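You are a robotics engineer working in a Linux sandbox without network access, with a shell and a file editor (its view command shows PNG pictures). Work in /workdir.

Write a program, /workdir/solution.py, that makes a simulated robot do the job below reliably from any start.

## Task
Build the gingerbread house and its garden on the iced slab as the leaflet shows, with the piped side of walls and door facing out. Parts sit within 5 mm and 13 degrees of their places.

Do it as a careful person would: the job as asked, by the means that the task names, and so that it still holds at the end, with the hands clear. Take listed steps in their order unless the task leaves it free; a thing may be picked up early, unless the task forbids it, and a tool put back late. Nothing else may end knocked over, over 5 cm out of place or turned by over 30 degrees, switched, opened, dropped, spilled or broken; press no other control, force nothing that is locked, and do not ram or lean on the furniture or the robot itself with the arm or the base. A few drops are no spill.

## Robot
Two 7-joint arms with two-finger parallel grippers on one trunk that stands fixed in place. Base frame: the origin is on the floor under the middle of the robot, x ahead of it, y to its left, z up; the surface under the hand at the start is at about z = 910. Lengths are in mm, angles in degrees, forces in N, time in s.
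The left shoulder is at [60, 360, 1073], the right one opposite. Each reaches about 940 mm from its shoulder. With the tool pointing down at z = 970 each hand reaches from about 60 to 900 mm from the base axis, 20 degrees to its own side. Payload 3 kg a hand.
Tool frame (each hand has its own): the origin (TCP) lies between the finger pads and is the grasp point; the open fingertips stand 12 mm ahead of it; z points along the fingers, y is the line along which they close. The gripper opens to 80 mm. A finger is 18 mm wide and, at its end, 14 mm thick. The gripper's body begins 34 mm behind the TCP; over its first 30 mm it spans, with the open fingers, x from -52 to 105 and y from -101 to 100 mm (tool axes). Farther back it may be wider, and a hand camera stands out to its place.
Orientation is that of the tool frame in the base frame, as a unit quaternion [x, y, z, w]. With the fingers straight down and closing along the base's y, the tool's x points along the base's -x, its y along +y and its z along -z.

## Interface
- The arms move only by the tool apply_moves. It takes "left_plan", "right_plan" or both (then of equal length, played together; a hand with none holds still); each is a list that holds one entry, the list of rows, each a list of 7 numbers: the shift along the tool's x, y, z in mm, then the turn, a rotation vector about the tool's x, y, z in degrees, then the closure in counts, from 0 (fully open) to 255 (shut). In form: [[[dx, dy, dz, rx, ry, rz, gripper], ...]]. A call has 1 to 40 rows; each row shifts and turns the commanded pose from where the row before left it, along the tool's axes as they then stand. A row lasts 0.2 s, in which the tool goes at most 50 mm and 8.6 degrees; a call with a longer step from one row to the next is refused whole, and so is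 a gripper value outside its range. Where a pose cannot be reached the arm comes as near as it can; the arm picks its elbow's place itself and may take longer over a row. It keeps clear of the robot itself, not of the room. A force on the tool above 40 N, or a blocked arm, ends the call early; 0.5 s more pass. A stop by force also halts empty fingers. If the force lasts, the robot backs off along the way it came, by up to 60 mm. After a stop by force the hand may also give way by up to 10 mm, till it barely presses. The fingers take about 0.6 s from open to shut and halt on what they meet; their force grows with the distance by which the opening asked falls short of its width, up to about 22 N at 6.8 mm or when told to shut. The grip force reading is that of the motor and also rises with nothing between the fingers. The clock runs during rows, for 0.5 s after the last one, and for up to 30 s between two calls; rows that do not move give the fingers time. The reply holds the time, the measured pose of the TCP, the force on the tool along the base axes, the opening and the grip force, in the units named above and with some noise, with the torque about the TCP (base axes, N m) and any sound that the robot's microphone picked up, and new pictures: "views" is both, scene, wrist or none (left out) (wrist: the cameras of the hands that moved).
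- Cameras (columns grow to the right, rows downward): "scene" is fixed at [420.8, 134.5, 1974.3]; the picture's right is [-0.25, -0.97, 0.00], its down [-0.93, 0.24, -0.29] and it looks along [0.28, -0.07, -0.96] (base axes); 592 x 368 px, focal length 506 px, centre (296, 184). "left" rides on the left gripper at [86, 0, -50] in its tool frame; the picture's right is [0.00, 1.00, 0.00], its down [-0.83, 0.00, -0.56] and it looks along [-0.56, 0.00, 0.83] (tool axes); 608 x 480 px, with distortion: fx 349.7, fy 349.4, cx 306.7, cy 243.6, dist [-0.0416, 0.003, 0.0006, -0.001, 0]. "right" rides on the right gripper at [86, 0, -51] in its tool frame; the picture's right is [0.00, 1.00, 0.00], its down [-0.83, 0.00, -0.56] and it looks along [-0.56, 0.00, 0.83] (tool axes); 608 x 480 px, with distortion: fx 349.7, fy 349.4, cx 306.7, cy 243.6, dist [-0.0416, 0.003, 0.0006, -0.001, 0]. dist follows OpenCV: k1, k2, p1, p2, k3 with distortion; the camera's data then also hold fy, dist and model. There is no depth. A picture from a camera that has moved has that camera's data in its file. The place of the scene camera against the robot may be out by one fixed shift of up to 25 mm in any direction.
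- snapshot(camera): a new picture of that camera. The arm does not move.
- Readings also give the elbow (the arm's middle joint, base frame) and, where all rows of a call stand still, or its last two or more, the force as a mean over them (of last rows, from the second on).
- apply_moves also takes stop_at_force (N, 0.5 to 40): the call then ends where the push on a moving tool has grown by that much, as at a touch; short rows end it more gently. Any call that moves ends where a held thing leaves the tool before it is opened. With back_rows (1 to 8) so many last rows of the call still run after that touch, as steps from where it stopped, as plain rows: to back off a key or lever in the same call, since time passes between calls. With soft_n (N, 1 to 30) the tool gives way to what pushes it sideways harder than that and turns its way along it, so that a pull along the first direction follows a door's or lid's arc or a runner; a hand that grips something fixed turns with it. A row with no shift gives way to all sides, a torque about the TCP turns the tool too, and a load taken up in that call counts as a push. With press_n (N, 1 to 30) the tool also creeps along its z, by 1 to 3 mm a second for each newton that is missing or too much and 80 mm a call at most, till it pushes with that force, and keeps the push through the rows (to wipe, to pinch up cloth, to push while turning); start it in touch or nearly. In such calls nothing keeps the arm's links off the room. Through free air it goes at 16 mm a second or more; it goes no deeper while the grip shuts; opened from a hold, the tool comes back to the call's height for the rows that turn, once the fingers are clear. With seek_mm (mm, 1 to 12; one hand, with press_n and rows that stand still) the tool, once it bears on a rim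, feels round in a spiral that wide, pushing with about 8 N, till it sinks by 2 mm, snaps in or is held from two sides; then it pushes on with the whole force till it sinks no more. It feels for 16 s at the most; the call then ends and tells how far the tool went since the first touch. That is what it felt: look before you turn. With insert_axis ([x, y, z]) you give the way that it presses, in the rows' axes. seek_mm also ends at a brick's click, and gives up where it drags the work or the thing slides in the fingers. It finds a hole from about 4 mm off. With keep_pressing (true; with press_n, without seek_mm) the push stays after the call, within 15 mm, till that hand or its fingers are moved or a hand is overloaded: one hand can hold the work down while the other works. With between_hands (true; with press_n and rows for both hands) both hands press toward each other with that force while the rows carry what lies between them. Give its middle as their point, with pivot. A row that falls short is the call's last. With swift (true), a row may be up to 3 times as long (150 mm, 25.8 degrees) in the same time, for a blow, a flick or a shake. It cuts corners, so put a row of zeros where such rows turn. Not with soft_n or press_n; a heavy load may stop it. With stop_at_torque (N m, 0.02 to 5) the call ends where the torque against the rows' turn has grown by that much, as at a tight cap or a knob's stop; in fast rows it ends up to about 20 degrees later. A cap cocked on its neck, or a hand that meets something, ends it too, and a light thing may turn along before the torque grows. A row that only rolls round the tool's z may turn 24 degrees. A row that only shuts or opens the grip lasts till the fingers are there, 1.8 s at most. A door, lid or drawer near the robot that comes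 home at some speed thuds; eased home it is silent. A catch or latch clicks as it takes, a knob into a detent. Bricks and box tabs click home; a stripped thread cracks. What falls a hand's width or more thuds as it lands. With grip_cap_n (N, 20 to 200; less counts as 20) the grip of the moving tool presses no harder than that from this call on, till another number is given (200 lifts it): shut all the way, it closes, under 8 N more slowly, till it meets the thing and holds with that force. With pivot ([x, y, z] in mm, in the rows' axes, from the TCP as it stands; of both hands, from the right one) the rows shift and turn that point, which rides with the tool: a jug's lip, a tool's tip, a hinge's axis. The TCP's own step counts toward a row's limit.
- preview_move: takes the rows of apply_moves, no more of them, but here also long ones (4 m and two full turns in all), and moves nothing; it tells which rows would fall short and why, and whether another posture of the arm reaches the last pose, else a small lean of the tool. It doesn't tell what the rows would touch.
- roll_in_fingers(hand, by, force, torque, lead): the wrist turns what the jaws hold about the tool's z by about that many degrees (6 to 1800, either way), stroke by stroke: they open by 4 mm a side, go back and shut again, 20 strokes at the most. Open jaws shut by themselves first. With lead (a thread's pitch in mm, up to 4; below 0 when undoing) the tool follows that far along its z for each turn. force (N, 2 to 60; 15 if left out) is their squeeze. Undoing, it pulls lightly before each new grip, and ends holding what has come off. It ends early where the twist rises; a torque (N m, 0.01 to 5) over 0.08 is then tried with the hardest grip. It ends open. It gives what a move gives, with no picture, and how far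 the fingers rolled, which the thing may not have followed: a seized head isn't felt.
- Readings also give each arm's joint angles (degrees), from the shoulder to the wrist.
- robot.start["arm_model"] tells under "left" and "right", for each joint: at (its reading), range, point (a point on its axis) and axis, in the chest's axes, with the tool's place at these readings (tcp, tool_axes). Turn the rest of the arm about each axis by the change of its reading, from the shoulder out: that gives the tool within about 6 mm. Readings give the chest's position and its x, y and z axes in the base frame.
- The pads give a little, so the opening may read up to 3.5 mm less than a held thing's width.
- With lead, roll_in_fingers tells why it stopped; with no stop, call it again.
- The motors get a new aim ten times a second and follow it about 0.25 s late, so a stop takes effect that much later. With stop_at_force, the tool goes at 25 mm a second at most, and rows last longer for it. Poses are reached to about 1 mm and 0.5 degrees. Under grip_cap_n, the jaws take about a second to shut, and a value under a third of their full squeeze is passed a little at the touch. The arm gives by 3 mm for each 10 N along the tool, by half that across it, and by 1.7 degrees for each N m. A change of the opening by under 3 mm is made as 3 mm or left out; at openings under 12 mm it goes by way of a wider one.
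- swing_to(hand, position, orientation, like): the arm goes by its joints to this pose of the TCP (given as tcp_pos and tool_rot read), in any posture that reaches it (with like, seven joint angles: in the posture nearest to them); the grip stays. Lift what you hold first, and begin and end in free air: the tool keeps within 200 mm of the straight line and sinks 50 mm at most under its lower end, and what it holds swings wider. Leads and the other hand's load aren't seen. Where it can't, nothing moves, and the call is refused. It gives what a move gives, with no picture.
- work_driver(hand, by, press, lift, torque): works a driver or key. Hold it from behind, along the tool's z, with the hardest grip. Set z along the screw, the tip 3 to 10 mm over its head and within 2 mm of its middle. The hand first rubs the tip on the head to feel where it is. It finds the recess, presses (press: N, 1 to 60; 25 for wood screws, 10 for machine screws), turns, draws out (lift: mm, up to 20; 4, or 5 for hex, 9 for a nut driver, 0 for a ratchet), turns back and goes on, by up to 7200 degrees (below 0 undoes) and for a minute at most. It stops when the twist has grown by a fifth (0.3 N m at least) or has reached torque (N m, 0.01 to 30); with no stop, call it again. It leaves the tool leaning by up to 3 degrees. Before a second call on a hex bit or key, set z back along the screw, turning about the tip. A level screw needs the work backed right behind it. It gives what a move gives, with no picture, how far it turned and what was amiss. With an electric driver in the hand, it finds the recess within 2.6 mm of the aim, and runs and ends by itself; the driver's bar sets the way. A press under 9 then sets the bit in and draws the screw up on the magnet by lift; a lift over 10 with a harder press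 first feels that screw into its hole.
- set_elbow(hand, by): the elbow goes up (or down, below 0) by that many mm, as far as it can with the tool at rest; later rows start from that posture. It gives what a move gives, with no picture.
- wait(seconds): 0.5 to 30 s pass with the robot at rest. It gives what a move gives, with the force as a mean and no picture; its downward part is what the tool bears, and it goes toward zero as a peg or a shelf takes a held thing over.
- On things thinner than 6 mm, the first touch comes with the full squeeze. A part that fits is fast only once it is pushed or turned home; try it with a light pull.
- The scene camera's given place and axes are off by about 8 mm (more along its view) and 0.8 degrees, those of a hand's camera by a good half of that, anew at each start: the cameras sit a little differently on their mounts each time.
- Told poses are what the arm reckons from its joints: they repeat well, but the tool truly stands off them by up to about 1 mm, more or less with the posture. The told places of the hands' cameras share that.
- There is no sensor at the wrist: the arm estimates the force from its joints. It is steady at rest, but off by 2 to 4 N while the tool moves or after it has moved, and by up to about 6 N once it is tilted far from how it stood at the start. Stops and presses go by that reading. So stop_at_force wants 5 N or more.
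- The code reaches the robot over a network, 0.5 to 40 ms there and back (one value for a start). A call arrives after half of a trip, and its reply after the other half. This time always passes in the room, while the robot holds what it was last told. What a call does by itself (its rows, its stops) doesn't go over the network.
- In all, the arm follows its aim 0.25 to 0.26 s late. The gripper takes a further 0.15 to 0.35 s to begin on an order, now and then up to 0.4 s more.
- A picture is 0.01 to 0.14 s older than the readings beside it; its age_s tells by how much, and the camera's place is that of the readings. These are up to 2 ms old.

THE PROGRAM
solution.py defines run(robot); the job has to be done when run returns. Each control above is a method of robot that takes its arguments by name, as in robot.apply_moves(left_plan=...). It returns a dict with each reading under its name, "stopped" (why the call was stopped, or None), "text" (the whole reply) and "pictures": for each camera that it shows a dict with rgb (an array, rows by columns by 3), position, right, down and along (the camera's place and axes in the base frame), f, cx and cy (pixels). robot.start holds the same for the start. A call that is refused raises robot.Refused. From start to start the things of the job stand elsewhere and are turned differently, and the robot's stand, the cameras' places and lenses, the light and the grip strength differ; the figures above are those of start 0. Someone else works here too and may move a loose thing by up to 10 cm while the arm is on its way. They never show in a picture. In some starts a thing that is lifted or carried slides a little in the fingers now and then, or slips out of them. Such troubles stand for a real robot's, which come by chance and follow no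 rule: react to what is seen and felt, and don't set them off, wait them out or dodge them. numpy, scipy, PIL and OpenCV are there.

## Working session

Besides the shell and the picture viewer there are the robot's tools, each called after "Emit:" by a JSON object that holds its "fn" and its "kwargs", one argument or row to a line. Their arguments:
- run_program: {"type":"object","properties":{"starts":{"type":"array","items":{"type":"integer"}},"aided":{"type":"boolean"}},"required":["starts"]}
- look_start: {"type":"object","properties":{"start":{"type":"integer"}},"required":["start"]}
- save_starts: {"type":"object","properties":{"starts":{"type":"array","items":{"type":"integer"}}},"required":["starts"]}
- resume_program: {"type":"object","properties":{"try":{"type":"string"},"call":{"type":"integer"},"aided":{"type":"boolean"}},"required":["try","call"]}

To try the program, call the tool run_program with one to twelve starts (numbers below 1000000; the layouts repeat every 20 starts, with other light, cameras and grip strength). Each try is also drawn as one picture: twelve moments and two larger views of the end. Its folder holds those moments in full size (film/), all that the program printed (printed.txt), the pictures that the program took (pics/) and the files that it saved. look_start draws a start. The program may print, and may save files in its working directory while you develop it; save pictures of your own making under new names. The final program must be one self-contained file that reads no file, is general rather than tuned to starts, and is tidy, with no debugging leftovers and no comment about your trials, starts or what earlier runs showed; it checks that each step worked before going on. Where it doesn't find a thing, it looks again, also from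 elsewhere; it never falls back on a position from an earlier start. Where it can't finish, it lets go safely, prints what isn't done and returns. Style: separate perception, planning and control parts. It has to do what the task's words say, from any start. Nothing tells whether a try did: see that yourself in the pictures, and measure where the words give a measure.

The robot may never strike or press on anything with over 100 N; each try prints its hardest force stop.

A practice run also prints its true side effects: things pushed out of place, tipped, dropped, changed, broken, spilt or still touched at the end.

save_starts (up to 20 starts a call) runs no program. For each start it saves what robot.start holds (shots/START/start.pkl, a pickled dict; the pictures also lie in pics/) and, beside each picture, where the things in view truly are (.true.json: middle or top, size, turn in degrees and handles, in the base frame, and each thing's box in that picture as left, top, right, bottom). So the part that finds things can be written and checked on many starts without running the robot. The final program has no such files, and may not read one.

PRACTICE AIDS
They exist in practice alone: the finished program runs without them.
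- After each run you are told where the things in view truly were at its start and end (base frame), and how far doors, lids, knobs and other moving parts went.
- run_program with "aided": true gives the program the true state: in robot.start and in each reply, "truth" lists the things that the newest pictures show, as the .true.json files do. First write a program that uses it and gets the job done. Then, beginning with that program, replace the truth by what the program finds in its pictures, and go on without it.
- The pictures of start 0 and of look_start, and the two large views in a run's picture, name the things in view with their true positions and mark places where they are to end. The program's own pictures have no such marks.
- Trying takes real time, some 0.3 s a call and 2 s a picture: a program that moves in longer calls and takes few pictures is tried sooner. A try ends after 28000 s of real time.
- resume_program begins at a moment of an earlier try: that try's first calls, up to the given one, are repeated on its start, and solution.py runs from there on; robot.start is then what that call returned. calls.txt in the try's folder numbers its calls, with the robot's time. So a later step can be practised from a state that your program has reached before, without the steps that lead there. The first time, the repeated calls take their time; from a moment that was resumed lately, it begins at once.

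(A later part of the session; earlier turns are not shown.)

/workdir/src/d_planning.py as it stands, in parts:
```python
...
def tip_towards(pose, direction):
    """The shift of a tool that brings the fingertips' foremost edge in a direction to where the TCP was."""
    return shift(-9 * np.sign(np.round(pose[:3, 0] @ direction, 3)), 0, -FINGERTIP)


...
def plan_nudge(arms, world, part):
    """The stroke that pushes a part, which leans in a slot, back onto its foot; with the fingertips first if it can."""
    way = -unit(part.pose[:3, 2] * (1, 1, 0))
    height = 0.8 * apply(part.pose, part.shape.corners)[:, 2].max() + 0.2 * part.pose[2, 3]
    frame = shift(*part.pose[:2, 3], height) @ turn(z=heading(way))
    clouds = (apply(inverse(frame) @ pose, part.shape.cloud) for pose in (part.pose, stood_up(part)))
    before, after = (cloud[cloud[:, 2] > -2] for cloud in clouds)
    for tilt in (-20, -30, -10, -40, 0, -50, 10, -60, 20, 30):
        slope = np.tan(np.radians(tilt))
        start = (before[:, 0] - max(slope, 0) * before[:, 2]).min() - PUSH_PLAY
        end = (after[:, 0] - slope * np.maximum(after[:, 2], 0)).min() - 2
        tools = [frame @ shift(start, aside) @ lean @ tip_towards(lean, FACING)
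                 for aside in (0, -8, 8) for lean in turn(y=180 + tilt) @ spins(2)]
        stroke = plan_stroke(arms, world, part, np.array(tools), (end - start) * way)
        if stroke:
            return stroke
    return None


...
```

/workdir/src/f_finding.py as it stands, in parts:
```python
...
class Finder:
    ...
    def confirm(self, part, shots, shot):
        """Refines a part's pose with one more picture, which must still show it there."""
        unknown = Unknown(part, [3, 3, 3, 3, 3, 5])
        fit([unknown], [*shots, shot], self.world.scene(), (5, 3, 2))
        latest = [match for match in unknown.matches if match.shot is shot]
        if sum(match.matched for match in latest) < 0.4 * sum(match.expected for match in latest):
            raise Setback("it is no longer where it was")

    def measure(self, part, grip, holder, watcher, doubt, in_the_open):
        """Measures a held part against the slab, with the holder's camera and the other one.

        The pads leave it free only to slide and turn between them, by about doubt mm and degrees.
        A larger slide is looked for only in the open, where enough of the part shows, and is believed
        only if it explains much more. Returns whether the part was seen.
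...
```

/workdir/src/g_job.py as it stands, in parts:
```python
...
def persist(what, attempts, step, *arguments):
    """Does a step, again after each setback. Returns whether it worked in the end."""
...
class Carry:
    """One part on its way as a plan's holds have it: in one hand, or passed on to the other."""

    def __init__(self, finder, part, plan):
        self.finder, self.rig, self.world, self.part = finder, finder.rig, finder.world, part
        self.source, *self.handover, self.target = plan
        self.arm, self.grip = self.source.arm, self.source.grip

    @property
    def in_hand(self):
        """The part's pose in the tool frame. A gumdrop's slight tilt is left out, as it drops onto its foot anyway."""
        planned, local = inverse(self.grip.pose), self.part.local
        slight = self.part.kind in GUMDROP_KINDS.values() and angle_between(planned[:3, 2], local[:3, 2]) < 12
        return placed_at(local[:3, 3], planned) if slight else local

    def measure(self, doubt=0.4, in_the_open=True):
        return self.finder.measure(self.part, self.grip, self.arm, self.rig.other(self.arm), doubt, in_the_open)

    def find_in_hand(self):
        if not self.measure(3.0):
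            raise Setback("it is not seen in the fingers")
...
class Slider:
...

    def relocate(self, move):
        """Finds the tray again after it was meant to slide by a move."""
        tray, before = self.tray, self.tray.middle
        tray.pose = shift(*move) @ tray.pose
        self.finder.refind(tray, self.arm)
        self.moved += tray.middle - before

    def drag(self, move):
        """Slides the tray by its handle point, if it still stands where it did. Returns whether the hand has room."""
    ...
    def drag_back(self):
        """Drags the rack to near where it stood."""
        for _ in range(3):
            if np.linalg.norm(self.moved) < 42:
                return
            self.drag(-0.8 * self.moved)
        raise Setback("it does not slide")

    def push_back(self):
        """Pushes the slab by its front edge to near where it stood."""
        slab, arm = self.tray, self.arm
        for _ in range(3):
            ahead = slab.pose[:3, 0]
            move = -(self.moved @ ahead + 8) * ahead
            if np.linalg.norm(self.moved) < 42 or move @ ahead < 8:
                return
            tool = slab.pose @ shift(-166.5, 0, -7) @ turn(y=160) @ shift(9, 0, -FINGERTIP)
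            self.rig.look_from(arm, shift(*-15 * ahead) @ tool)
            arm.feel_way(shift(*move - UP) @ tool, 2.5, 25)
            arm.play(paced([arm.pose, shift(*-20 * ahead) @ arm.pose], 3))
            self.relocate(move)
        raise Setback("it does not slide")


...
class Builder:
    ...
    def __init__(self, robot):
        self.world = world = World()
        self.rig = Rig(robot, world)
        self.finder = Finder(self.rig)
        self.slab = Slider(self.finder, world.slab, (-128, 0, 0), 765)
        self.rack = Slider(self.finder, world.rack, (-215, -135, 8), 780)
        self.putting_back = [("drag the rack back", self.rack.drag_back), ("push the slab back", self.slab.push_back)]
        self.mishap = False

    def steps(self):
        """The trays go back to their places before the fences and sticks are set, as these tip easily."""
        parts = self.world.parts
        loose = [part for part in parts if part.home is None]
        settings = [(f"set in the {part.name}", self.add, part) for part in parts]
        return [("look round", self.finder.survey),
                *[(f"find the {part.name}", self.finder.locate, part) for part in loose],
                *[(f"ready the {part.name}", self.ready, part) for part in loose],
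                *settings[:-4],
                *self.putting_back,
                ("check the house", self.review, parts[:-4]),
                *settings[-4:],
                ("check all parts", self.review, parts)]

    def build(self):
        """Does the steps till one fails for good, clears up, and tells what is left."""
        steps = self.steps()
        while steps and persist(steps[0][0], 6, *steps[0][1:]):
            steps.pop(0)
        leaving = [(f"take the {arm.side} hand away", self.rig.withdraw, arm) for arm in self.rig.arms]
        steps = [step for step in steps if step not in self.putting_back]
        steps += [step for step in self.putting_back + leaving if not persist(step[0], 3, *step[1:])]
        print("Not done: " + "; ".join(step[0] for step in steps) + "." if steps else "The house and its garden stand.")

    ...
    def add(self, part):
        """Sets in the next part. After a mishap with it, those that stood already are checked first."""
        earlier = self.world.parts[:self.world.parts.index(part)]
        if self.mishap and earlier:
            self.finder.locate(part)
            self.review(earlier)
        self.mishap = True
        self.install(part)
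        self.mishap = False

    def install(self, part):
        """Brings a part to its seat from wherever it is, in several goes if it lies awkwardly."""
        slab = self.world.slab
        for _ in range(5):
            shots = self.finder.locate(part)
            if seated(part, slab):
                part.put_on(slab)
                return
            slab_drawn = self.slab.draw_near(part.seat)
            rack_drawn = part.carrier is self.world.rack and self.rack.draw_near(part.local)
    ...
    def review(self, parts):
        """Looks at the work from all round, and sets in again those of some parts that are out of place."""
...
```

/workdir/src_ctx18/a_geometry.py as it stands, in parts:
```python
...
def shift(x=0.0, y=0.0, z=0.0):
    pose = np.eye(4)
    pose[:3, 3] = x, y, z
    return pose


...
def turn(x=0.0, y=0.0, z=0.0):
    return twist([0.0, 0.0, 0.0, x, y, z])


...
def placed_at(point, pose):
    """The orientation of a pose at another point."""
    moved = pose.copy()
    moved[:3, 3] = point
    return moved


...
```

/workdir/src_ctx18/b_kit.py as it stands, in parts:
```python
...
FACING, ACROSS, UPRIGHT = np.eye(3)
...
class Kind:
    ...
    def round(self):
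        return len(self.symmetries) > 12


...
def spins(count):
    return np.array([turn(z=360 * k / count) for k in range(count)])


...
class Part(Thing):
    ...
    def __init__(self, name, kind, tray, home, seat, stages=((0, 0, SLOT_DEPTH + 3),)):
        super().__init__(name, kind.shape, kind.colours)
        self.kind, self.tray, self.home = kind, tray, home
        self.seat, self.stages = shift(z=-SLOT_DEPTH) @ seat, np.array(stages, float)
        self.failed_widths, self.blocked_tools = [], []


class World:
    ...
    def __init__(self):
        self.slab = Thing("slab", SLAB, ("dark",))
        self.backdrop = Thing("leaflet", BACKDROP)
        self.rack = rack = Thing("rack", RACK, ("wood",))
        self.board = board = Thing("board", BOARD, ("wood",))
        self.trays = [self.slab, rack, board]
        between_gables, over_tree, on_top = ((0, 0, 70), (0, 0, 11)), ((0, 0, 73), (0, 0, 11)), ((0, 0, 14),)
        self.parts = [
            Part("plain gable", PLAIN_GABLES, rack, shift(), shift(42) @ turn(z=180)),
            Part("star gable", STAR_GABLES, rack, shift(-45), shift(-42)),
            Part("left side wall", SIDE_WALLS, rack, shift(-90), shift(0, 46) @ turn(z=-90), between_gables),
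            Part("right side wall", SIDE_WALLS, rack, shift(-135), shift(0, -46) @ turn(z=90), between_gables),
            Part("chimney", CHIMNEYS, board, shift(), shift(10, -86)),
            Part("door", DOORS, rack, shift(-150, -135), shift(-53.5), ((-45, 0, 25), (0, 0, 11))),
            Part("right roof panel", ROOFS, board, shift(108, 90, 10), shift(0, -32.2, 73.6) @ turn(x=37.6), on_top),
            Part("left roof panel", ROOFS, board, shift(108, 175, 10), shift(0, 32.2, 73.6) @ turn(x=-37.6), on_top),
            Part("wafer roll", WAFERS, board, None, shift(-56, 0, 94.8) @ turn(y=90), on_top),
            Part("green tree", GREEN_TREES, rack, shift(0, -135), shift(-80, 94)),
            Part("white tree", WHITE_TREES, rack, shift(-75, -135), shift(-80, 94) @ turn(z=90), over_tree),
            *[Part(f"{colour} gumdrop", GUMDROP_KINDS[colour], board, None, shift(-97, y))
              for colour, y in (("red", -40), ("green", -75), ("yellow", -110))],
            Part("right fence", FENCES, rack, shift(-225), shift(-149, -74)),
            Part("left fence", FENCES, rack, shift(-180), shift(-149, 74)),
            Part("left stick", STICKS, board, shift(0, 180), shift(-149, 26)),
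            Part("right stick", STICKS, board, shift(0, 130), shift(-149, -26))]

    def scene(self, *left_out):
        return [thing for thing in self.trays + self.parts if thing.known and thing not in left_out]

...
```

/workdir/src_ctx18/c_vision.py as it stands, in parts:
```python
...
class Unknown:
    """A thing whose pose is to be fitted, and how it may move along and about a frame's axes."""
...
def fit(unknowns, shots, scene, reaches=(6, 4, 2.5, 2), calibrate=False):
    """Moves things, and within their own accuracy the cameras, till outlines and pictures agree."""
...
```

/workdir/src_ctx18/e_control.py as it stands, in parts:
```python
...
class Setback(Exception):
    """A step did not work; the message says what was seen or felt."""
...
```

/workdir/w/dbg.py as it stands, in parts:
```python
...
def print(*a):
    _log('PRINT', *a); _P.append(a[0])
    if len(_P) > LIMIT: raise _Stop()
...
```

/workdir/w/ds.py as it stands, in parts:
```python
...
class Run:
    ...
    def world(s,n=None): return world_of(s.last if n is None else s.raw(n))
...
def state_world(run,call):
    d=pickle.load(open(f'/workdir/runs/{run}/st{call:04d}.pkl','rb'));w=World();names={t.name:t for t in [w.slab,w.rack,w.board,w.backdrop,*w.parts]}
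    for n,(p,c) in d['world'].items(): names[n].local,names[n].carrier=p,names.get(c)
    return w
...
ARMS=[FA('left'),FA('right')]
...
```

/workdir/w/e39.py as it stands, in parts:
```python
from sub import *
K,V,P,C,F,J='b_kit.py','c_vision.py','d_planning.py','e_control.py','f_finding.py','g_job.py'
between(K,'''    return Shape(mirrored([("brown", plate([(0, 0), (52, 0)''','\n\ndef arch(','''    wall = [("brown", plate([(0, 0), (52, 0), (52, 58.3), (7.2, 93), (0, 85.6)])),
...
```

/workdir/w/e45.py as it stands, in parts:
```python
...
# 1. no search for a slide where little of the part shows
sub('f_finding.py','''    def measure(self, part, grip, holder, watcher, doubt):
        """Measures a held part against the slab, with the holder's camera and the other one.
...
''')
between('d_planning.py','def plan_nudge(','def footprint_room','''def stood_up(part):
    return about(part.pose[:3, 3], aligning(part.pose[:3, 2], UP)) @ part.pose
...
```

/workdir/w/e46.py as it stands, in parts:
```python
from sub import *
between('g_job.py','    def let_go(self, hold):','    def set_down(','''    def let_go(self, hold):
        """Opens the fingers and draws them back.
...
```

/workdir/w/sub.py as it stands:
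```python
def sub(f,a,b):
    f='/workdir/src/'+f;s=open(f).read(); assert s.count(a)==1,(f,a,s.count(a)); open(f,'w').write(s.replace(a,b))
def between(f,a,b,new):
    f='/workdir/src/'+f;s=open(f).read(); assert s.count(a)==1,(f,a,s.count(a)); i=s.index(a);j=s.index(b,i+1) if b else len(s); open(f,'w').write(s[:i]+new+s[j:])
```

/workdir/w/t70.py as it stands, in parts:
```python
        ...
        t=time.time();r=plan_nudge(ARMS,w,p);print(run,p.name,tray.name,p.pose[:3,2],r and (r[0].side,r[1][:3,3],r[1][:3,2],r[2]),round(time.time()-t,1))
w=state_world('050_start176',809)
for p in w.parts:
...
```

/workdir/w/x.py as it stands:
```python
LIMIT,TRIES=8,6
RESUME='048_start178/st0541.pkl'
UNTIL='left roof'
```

View /workdir/pics/v1.png

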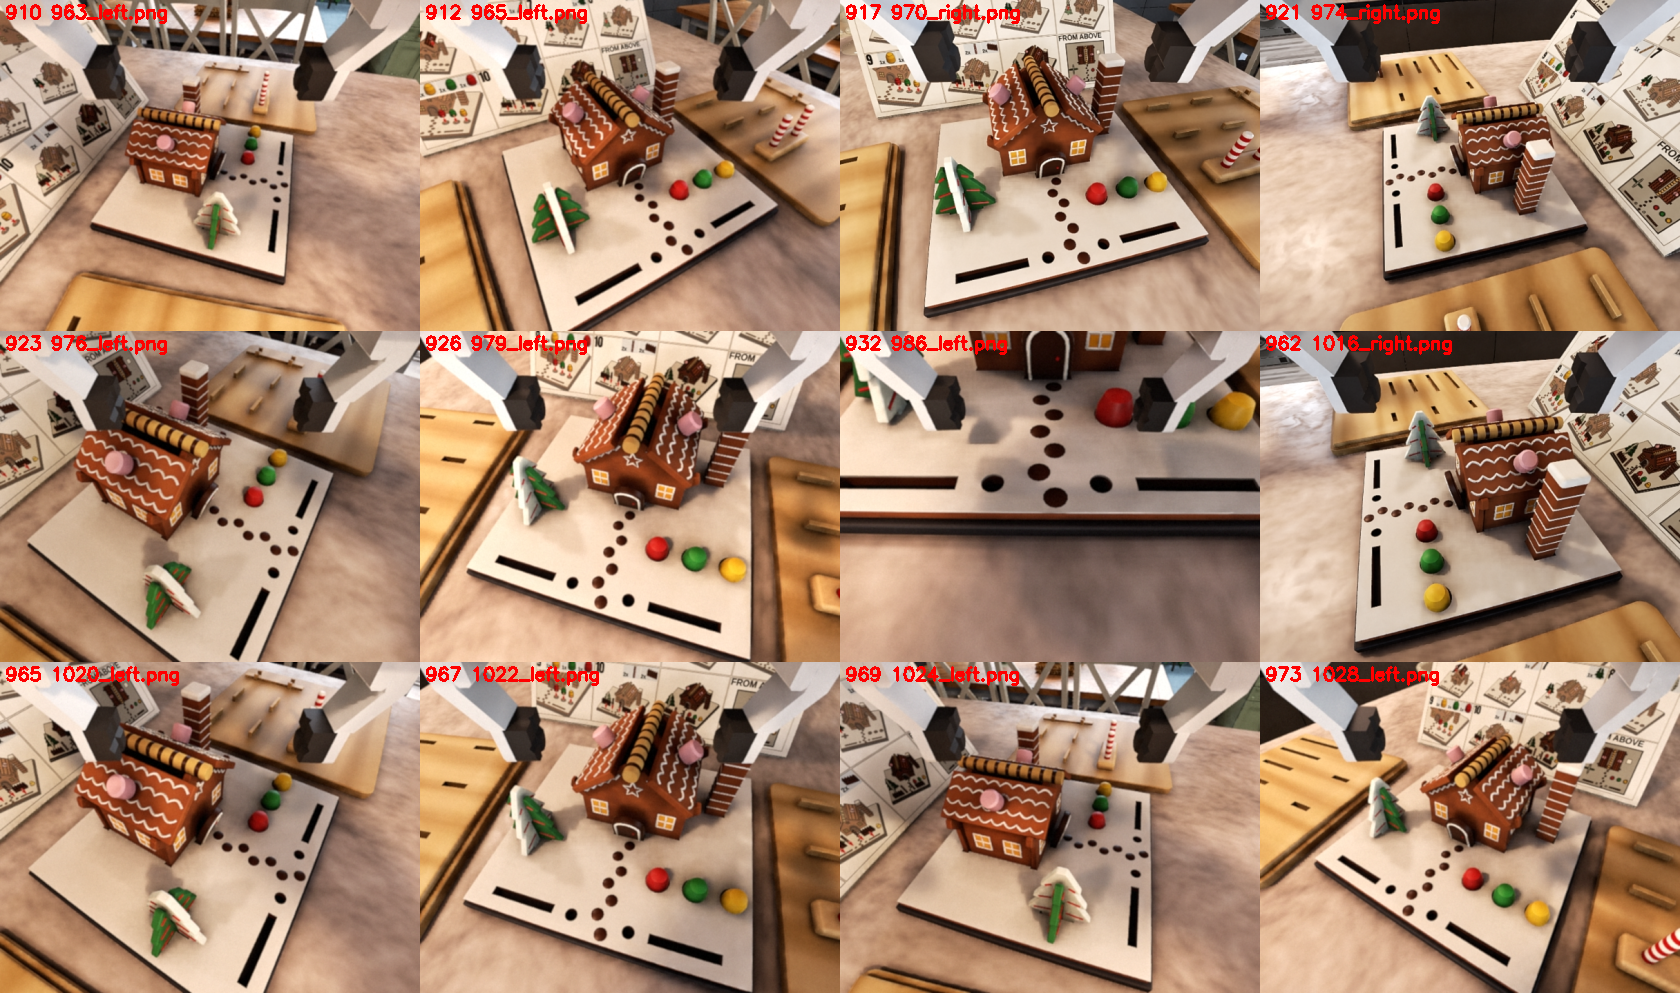

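View /workdir/pics/v.png

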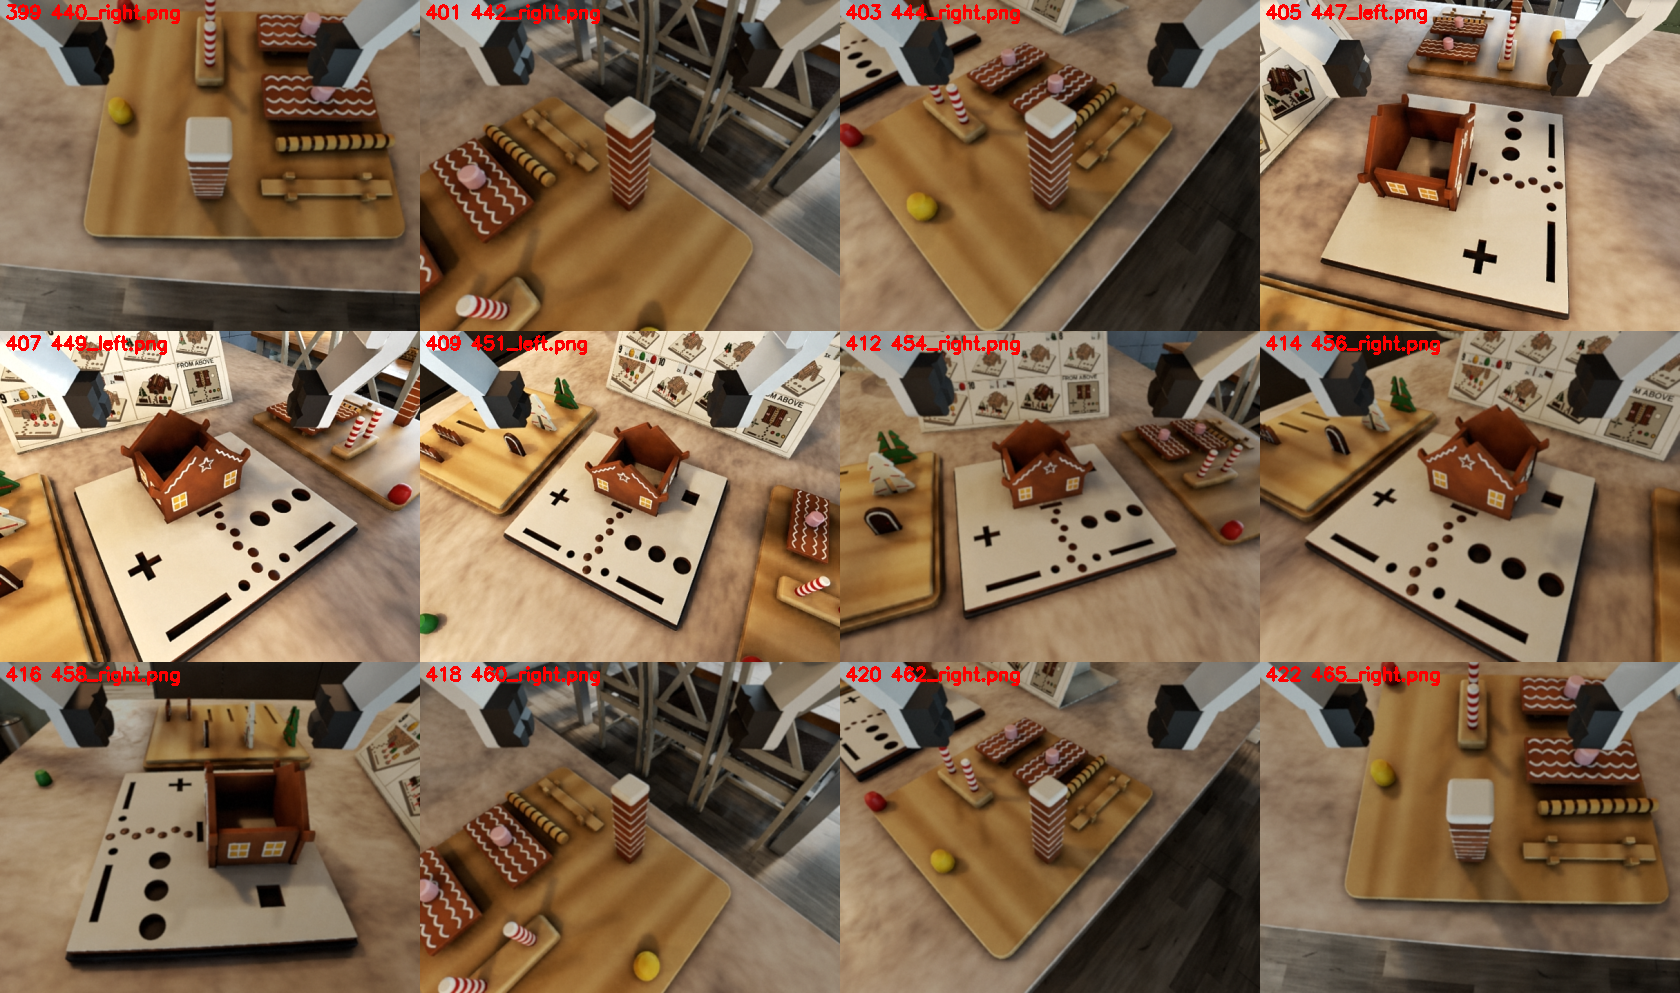

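```bash
cd /workdir/w; cat > e47.py <<'E'
from sub import *
sub('f_finding.py','''        """Refines a part's pose with one more picture, which must still show it there."""
        unknown = Unknown(part, [3, 3, 3, 3, 3, 5])
        fit([unknown], [*shots, shot], self.world.scene(), (5, 3, 2))
        latest = [match for match in unknown.matches if match.shot is shot]
        if sum(match.matched for match in latest) < 0.4 * sum(match.expected for match in latest):
            raise Setback("it is no longer where it was")
''','''        """Refines a part's pose with one more picture, which must still show it there.

        If it was missed at this place before and has been found there again since, the view is merely a poor one.
        """
        place, unknown = part.middle, Unknown(part, [3, 3, 3, 3, 3, 5])
        fit([unknown], [*shots, shot], self.world.scene(), (5, 3, 2))
        latest = [match for match in unknown.matches if match.shot is shot]
        missed = sum(match.matched for match in latest) < 0.4 * sum(match.expected for match in latest)
        if missed and all(np.linalg.norm(place - earlier) > 3 for earlier in part.missed_at):
            part.missed_at.append(place)
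            raise Setback("it does not seem to be where it was")
''')
sub('b_kit.py','self.failed_widths, self.blocked_tools = [], []','self.failed_widths, self.blocked_tools, self.missed_at = [], [], []')
sub('d_planning.py','''        tools = [frame @ shift(start, aside) @ lean @ tip_towards(lean, FACING)
                 for aside in (0, -8, 8) for lean in turn(y=180 + tilt) @ spins(2)]
''','''        tools = [frame @ shift(start, aside) @ lean @ tip_towards(lean, FACING)
                 for roll, aside in itertools.product((0, -12, 12, -24, 24), (0, -8, 8))
                 for lean in turn(x=roll) @ turn(y=180 + tilt) @ spins(2)]
''')
sub('g_job.py','''        self.putting_back = [("drag the rack back", self.rack.drag_back), ("push the slab back", self.slab.push_back)]
''','')
sub('g_job.py','''                *self.putting_back,
                ("check the house", self.review, parts[:-4]),
                *settings[-4:],
                ("check all parts", self.review, parts)]''','''                ("check the house", self.check, parts[:-4]),
                *settings[-4:],
                ("check all parts", self.check, parts)]''')
between('g_job.py','        leaving = [(f"take','        print("Not done','''        clearing_up = [("drag the rack back", self.rack.drag_back), ("push the slab back", self.slab.push_back),
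                       *[(f"take the {arm.side} hand away", self.rig.withdraw, arm) for arm in self.rig.arms]]
        steps += [step for step in clearing_up if not persist(step[0], 3, *step[1:])]
''')
sub('g_job.py','''            self.install(part)


def run(''','''            self.install(part)

    def check(self, parts):
        """Slides the trays back to their places and reviews some parts there."""
        self.rack.drag_back()
        self.slab.push_back()
        self.review(parts)
        if not self.slab.at_home:
            raise Setback("the slab had to be drawn near again")


def run(''')
sub('g_job.py','''    def relocate(self, move):''','''    @property
    def at_home(self):
        return np.linalg.norm(self.moved) < 42

    def relocate(self, move):''')
sub('g_job.py','''            if np.linalg.norm(self.moved) < 42:
                return
            self.drag(''','''            if self.at_home:
                return
            self.drag(''')
sub('g_job.py','if np.linalg.norm(self.moved) < 42 or move @ ahead < 8:','if self.at_home or move @ ahead < 8:')
E
python e47.py; cat > t71.py <<'E'
from ds import *
w=state_world('050_start176',809)
for p in w.parts: p.carrier,p.local=w.slab,p.seat
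base=w.slab.pose
for pos,yaw in (((810,27),-1),((716,137),0),((785,-2),-4),((697,-41),3),((830,80),4)):
 w.slab.pose=placed_at((*pos,928),turn(z=yaw));w.backdrop.pose=w.slab.pose
 for n in (14,18):
  for p in w.parts: p.carrier,p.local=(w.slab,p.seat) if w.parts.index(p)<n else (w.rack,p.home)
  for p in w.parts[:n]:
    if p.name not in ('door','chimney','left side wall','right side wall','left fence','right fence','left stick','right stick'): continue
    out=[]
    for a in (-15,15):
      if a>0 and p.name in ('door','left side wall','right side wall'): continue
      p.local=p.seat@turn(y=a)
      r=plan_nudge(ARMS,w,p);out.append(r and (r[0].side[0],np.round(r[1][:3,2],1).tolist()))
    p.local=p.seat
    print(pos,n,p.name,out)
E
python t71.py; sed -n '/^class Unknown/,/^def fit/p' ../src/c_vision.py
```

```text
(810, 27) 14 left side wall [None]
(810, 27) 14 right side wall [None]
(810, 27) 14 chimney [('r', [0.3, -0.0, -0.9]), ('r', [0.3, 0.4, -0.9])]
(810, 27) 14 door [('l', [0.3, 0.2, -0.9])]
(810, 27) 18 left side wall [None]
(810, 27) 18 right side wall [None]
(810, 27) 18 chimney [('r', [0.3, -0.0, -0.9]), ('r', [0.3, 0.4, -0.9])]
(810, 27) 18 door [('l', [0.3, 0.2, -0.9])]
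(810, 27) 18 right fence [('l', [0.3, -0.0, -0.9]), ('r', [-0.3, 0.2, -0.9])]
(810, 27) 18 left fence [('r', [0.3, -0.0, -0.9]), ('l', [-0.2, 0.0, -1.0])]
(810, 27) 18 left stick [('r', [0.3, -0.0, -0.9]), ('l', [-0.2, -0.2, -1.0])]
(810, 27) 18 right stick [('r', [0.3, -0.0, -0.9]), ('r', [-0.2, 0.2, -1.0])]
(716, 137) 14 left side wall [('l', [-0.2, -0.5, -0.8])]
(716, 137) 14 right side wall [None]
(716, 137) 14 chimney [('l', [0.3, 0.0, -0.9]), ('l', [-0.0, -0.2, -1.0])]
(716, 137) 14 door [('l', [0.3, 0.2, -0.9])]
(716, 137) 18 left side wall [('l', [-0.2, -0.5, -0.8])]
(716, 137) 18 right side wall [None]
(716, 137) 18 chimney [('l', [0.3, 0.0, -0.9]), ('l', [-0.0, -0.2, -1.0])]
(716, 137) 18 door [('l', [0.3, 0.2, -0.9])]
(716, 137) 18 right fence [('r', [0.3, 0.0, -0.9]), ('r', [-0.3, -0.0, -0.9])]
(716, 137) 18 left fence [('r', [0.3, 0.0, -0.9]), ('l', [-0.2, -0.0, -1.0])]
(716, 137) 18 left stick [('r', [0.3, 0.0, -0.9]), ('l', [-0.2, -0.2, -1.0])]
(716, 137) 18 right stick [('r', [0.3, 0.0, -0.9]), ('r', [-0.2, 0.2, -1.0])]
(785, -2) 14 left side wall [('l', [-0.2, -0.6, -0.7])]
(785, -2) 14 right side wall [None]
(785, -2) 14 chimney [('r', [0.3, -0.0, -0.9]), ('r', [0.2, 0.4, -0.9])]
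(785, -2) 14 door [('l', [0.4, 0.2, -0.9])]
(785, -2) 18 left side wall [('l', [-0.2, -0.6, -0.7])]
(785, -2) 18 right side wall [None]
(785, -2) 18 chimney [('r', [0.3, -0.0, -0.9]), ('r', [0.2, 0.4, -0.9])]
(785, -2) 18 door [('l', [0.4, 0.2, -0.9])]
(785, -2) 18 right fence [('l', [0.3, -0.0, -0.9]), ('r', [-0.3, 0.0, -0.9])]
(785, -2) 18 left fence [('r', [0.3, -0.0, -0.9]), ('l', [-0.2, 0.0, -1.0])]
(785, -2) 18 left stick [('r', [0.3, -0.0, -0.9]), ('l', [-0.2, -0.2, -1.0])]
(785, -2) 18 right stick [('r', [0.3, -0.0, -0.9]), ('r', [-0.2, 0.2, -1.0])]
(697, -41) 14 left side wall [('l', [-0.2, -0.5, -0.8])]
(697, -41) 14 right side wall [None]
(697, -41) 14 chimney [('l', [0.3, 0.0, -0.9]), ('r', [-0.2, 0.4, -0.9])]
(697, -41) 14 door [('l', [0.3, 0.2, -0.9])]
(697, -41) 18 left side wall [('l', [-0.2, -0.5, -0.8])]
(697, -41) 18 right side wall [None]
(697, -41) 18 chimney [('l', [0.3, 0.0, -0.9]), ('r', [-0.2, 0.4, -0.9])]
(697, -41) 18 door [('l', [0.3, 0.2, -0.9])]
(697, -41) 18 right fence [('l', [0.3, 0.0, -0.9]), ('r', [-0.3, -0.0, -0.9])]
(697, -41) 18 left fence [('r', [0.4, -0.2, -0.9]), ('l', [-0.2, -0.0, -1.0])]
(697, -41) 18 left stick [('l', [0.3, 0.0, -0.9]), ('r', [-0.2, -0.2, -1.0])]
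(697, -41) 18 right stick [('l', [0.3, 0.0, -0.9]), ('l', [-0.2, 0.2, -1.0])]
(830, 80) 14 left side wall [('l', [-0.1, -0.7, -0.7])]
(830, 80) 14 right side wall [None]
(830, 80) 14 chimney [('l', [0.4, -0.2, -0.9]), None]
(830, 80) 14 door [('r', [0.3, 0.2, -0.9])]
(830, 80) 18 left side wall [('l', [-0.1, -0.7, -0.7])]
(830, 80) 18 right side wall [None]
(830, 80) 18 chimney [('l', [0.4, -0.2, -0.9]), None]
(830, 80) 18 door [('r', [0.3, 0.2, -0.9])]
(830, 80) 18 right fence [('l', [0.3, 0.0, -0.9]), ('r', [-0.4, 0.4, -0.9])]
(830, 80) 18 left fence [('r', [0.3, 0.0, -0.9]), ('l', [-0.2, -0.0, -1.0])]
(830, 80) 18 left stick [('r', [0.3, 0.0, -0.9]), ('l', [-0.2, -0.2, -1.0])]
(830, 80) 18 right stick [('r', [0.3, 0.0, -0.9]), ('r', [-0.2, 0.4, -0.9])]
class Unknown:
    """A thing whose pose is to be fitted, and how it may move along and about a frame's axes."""

    def __init__(self, thing, spread, frame=None):
        self.thing, self.offset = thing, Offset(spread)
        self.frame = shift(*thing.middle) if frame is None else frame
        self.local = inverse(self.frame) @ thing.pose
        self.expected = self.matched = 0

    @property
    def support(self):
        """The share of the expected outline that the pictures bear out."""
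        return self.matched / max(self.expected, 12)

    @property
    def refuted(self):
        """Whether enough of the outline should be in view to tell that the thing is not there."""
        return self.matched < 0.5 * self.expected - 4

    @property
    def merit(self):
        return 2 * self.matched - self.expected

    @property
    def pose(self):
        return self.frame @ twist(self.offset.value) @ self.local


def fit(unknowns, shots, scene, reaches=(6, 4, 2.5, 2), calibrate=False):
```

```bash
cd /workdir && cat w/build.sh && w/build.sh && wc solution.py && awk 'length>120' solution.py | head && python3 -c "import solution" && diff <(cat w/clean_v2.py) solution.py | head -200
```

```text
#!/bin/bash
cd /workdir
cat src/[a-y]_*.py > solution.py
for x in "$@"; do cat w/$x.py >> solution.py; done
python -c "import ast;ast.parse(open('solution.py').read())" && wc -l solution.py
2572 solution.py
  2572  15471 128915 solution.py
492c492
<         self.failed_widths, self.blocked_tools = [], []
---
>         self.failed_widths, self.blocked_tools, self.missed_at = [], [], []
1459c1459,1460
<                  for aside in (0, -8, 8) for lean in turn(y=180 + tilt) @ spins(2)]
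---
>                  for roll, aside in itertools.product((0, -12, 12, -24, 24), (0, -8, 8))
>                  for lean in turn(x=roll) @ turn(y=180 + tilt) @ spins(2)]
2061,2062c2062,2066
<         """Refines a part's pose with one more picture, which must still show it there."""
<         unknown = Unknown(part, [3, 3, 3, 3, 3, 5])
---
>         """Refines a part's pose with one more picture, which must still show it there.
> 
>         If it was missed at this place before and has been found there again since, the view is merely a poor one.
>         """
>         place, unknown = part.middle, Unknown(part, [3, 3, 3, 3, 3, 5])
2065,2066c2069,2072
<         if sum(match.matched for match in latest) < 0.4 * sum(match.expected for match in latest):
<             raise Setback("it is no longer where it was")
---
>         missed = sum(match.matched for match in latest) < 0.4 * sum(match.expected for match in latest)
>         if missed and all(np.linalg.norm(place - earlier) > 3 for earlier in part.missed_at):
>             part.missed_at.append(place)
>             raise Setback("it does not seem to be where it was")
2329a2336,2339
>     @property
>     def at_home(self):
>         return np.linalg.norm(self.moved) < 42
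> 
2365c2375
<             if np.linalg.norm(self.moved) < 42:
---
>             if self.at_home:
2376c2386
<             if np.linalg.norm(self.moved) < 42 or move @ ahead < 8:
---
>             if self.at_home or move @ ahead < 8:
2400d2409
<         self.putting_back = [("drag the rack back", self.rack.drag_back), ("push the slab back", self.slab.push_back)]
2412,2413c2421
<                 *self.putting_back,
<                 ("check the house", self.review, parts[:-4]),
---
>                 ("check the house", self.check, parts[:-4]),
2415c2423
<                 ("check all parts", self.review, parts)]
---
>                 ("check all parts", self.check, parts)]
2422,2424c2430,2432
<         leaving = [(f"take the {arm.side} hand away", self.rig.withdraw, arm) for arm in self.rig.arms]
<         steps = [step for step in steps if step not in self.putting_back]
<         steps += [step for step in self.putting_back + leaving if not persist(step[0], 3, *step[1:])]
---
>         clearing_up = [("drag the rack back", self.rack.drag_back), ("push the slab back", self.slab.push_back),
>                        *[(f"take the {arm.side} hand away", self.rig.withdraw, arm) for arm in self.rig.arms]]
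>         steps += [step for step in clearing_up if not persist(step[0], 3, *step[1:])]
2552a2561,2568
> 
>     def check(self, parts):
>         """Slides the trays back to their places and reviews some parts there."""
>         self.rack.drag_back()
>         self.slab.push_back()
>         self.review(parts)
>         if not self.slab.at_home:
>             raise Setback("the slab had to be drawn near again")
```

```bash
cd /workdir && cp solution.py w/clean_v3.py && cp -r src src_ctx19 && sed -n 2385,2572p solution.py
```

```text
            move = -(self.moved @ ahead + 8) * ahead
            if self.at_home or move @ ahead < 8:
                return
            tool = slab.pose @ shift(-166.5, 0, -7) @ turn(y=160) @ shift(9, 0, -FINGERTIP)
            self.rig.look_from(arm, shift(*-15 * ahead) @ tool)
            arm.feel_way(shift(*move - UP) @ tool, 2.5, 25)
            arm.play(paced([arm.pose, shift(*-20 * ahead) @ arm.pose], 3))
            self.relocate(move)
        raise Setback("it does not slide")


# --------------------------------------------------------------------------------------------
# The job
# --------------------------------------------------------------------------------------------


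class Builder:
    """Carries out the leaflet's steps in their order, and tries again where one does not work."""

    def __init__(self, robot):
        self.world = world = World()
        self.rig = Rig(robot, world)
        self.finder = Finder(self.rig)
        self.slab = Slider(self.finder, world.slab, (-128, 0, 0), 765)
        self.rack = Slider(self.finder, world.rack, (-215, -135, 8), 780)
        self.mishap = False

    def steps(self):
        """The trays go back to their places before the fences and sticks are set, as these tip easily."""
        parts = self.world.parts
        loose = [part for part in parts if part.home is None]
        settings = [(f"set in the {part.name}", self.add, part) for part in parts]
        return [("look round", self.finder.survey),
                *[(f"find the {part.name}", self.finder.locate, part) for part in loose],
                *[(f"ready the {part.name}", self.ready, part) for part in loose],
                *settings[:-4],
                ("check the house", self.check, parts[:-4]),
                *settings[-4:],
                ("check all parts", self.check, parts)]

    def build(self):
        """Does the steps till one fails for good, clears up, and tells what is left."""
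        steps = self.steps()
        while steps and persist(steps[0][0], 6, *steps[0][1:]):
            steps.pop(0)
        clearing_up = [("drag the rack back", self.rack.drag_back), ("push the slab back", self.slab.push_back),
                       *[(f"take the {arm.side} hand away", self.rig.withdraw, arm) for arm in self.rig.arms]]
        steps += [step for step in clearing_up if not persist(step[0], 3, *step[1:])]
        print("Not done: " + "; ".join(step[0] for step in steps) + "." if steps else "The house and its garden stand.")

    @contextlib.contextmanager
    def holding(self, carry, shots):
        """Picks a part up, and puts it back if it is still in the hand afterwards."""
        try:
            carry.pick(shots)
            yield
        finally:
            persist(f"put the {carry.part.name} back", 3, carry.put_back)

    def plan(self, part, target):
        """The holds that take a part to a target: with one hand if that is possible, else with both."""
        source, spot = source_of(self.world, part), apply(self.world.slab.pose, (-200, 0, 100))
        arms, grips = self.rig.arms, all_grips(part, part.pose)
        plan = plan_transfer(arms, part.kind.grips, source, target, 12) or plan_transfer(arms, grips, source, target)
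        if plan or part.kind.brittle:
            return plan
        return plan_handover(arms, grips, source, target, spot, self.rig.heights(22))

    def rearrange(self, part, shots, beside_slab=False):
        """Makes a part easier to take: sets it down on a free spot, or else shoves it into the open."""
        parkings = (parking_for(self.rig.arms, self.world, part, rest, beside_slab)
                    for rest in part.kind.rests if resting_height(part.shape, rest) < 26)
        plan = next(filter(None, (self.plan(part, parking) for parking in parkings)), None)
        if plan:
            carry = Carry(self.finder, part, plan)
            with self.holding(carry, shots):
                carry.set_down(carry.target)
        else:
            self.shove(part, shots)

    def shove(self, part, shots):
        """Slides a part along with the shut fingertips, and then looks whether a tray has gone along."""
        plan = plan_shove(self.rig.arms, self.world, part)
        if not plan:
            raise Setback("no hand can take it as it lies")
        arm, tool, move, depth = plan
        touched = [tray for tray in self.world.trays if clearance(part, part.pose, [tray]) < 10]
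        self.rig.make_way(arm, shift(*move) @ tool)
        self.finder.confirm(part, shots, self.rig.look_from(arm, shift(z=STANDOFF) @ tool))
        arm.set_opening(0)
        arm.follow([shift(z=20) @ tool], 10)
        if arm.feel_way(shift(z=-depth) @ tool) < depth + 2.5:
            part.put_on(None)
            part.pose = shift(*move) @ part.pose
            arm.feel_way(shift(*move) @ arm.pose, 5, 12)
            arm.feel_way(shift(*-PUSH_PLAY * unit(move) * (not depth)) @ arm.pose)
        arm.rise(STANDOFF)
        for tray in touched:
            self.finder.refind(tray, arm)

    def nudge(self, part):
        """Pushes a part that leans in a slot upright with the shut fingertips."""
        plan = plan_nudge(self.rig.arms, self.world, part)
        if not plan:
            raise Setback("it leans, and no hand can get at it")
        arm, tool, move = plan
        self.rig.make_way(arm, tool)
        self.rig.travel(arm, shift(z=STANDOFF) @ tool)
        arm.set_opening(0)
        if arm.feel_way(tool, 5) < 3:
            arm.feel_way(shift(*move) @ tool, 1)
            arm.feel_way(tool, 2)
            part.pose = stood_up(part)
        arm.rise(STANDOFF)

    def ready(self, part):
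        """Sees to it that a loose part is out of the slab's way and, if it is a gumdrop, on its foot."""
        for _ in range(3):
            upright = part.known and (part.kind is WAFERS or part.pose[2, 2] > 0.9)
            if upright and not in_slabs_way(self.world, apply(part.pose, part.shape.corners)):
                return
            self.rearrange(part, self.finder.locate(part), beside_slab=True)
            self.finder.locate(part)
        raise Setback("it does not come to rest as wanted")

    def add(self, part):
        """Sets in the next part. After a mishap with it, those that stood already are checked first."""
        earlier = self.world.parts[:self.world.parts.index(part)]
        if self.mishap and earlier:
            self.finder.locate(part)
            self.review(earlier)
        self.mishap = True
        self.install(part)
        self.mishap = False

    def install(self, part):
        """Brings a part to its seat from wherever it is, in several goes if it lies awkwardly."""
        slab = self.world.slab
        for _ in range(5):
            shots = self.finder.locate(part)
            if seated(part, slab):
                part.put_on(slab)
                return
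            slab_drawn = self.slab.draw_near(part.seat)
            rack_drawn = part.carrier is self.world.rack and self.rack.draw_near(part.local)
            if slab_drawn or rack_drawn:
                shots = self.finder.locate(part)
            plan = self.plan(part, seat_of(self.world, part))
            if plan:
                insertion = Insertion(self.finder, part, plan)
                with self.holding(insertion, shots):
                    insertion.set_in()
                return
            self.make_takeable(part, shots)
        raise Setback("no hand can take it to its place")

    def make_takeable(self, part, shots):
        """Rearranges a part, unless it leans in a slot. Then it is drawn within reach, or else pushed upright."""
        slider = next((each for each in (self.slab, self.rack) if leans_in(self.world, part, each.tray)), None)
        if not slider:
            self.rearrange(part, shots)
            return
        part.put_on(slider.tray)
        if not slider.draw_near(part.local @ shift(z=WRIST_TO_TCP + 70)):
            self.nudge(part)

    def review(self, parts):
        """Looks at the work from all round, and sets in again those of some parts that are out of place."""
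        slab = self.world.slab
        shots = [self.rig.look_at(arm, slab.middle + 20 * UP, 280, *side)
                 for arm in self.rig.arms for side in ((-50, 50), (0, 45), (50, 50))]
        self.finder.follow(slab, shots)
        amiss = [part for part in parts
                 if not (part.known and seated(part, slab) and self.finder.in_place(part, shots))]
        for part in amiss:
            self.install(part)

    def check(self, parts):
        """Slides the trays back to their places and reviews some parts there."""
        self.rack.drag_back()
        self.slab.push_back()
        self.review(parts)
        if not self.slab.at_home:
            raise Setback("the slab had to be drawn near again")


def run(robot):
    Builder(robot).build()
```

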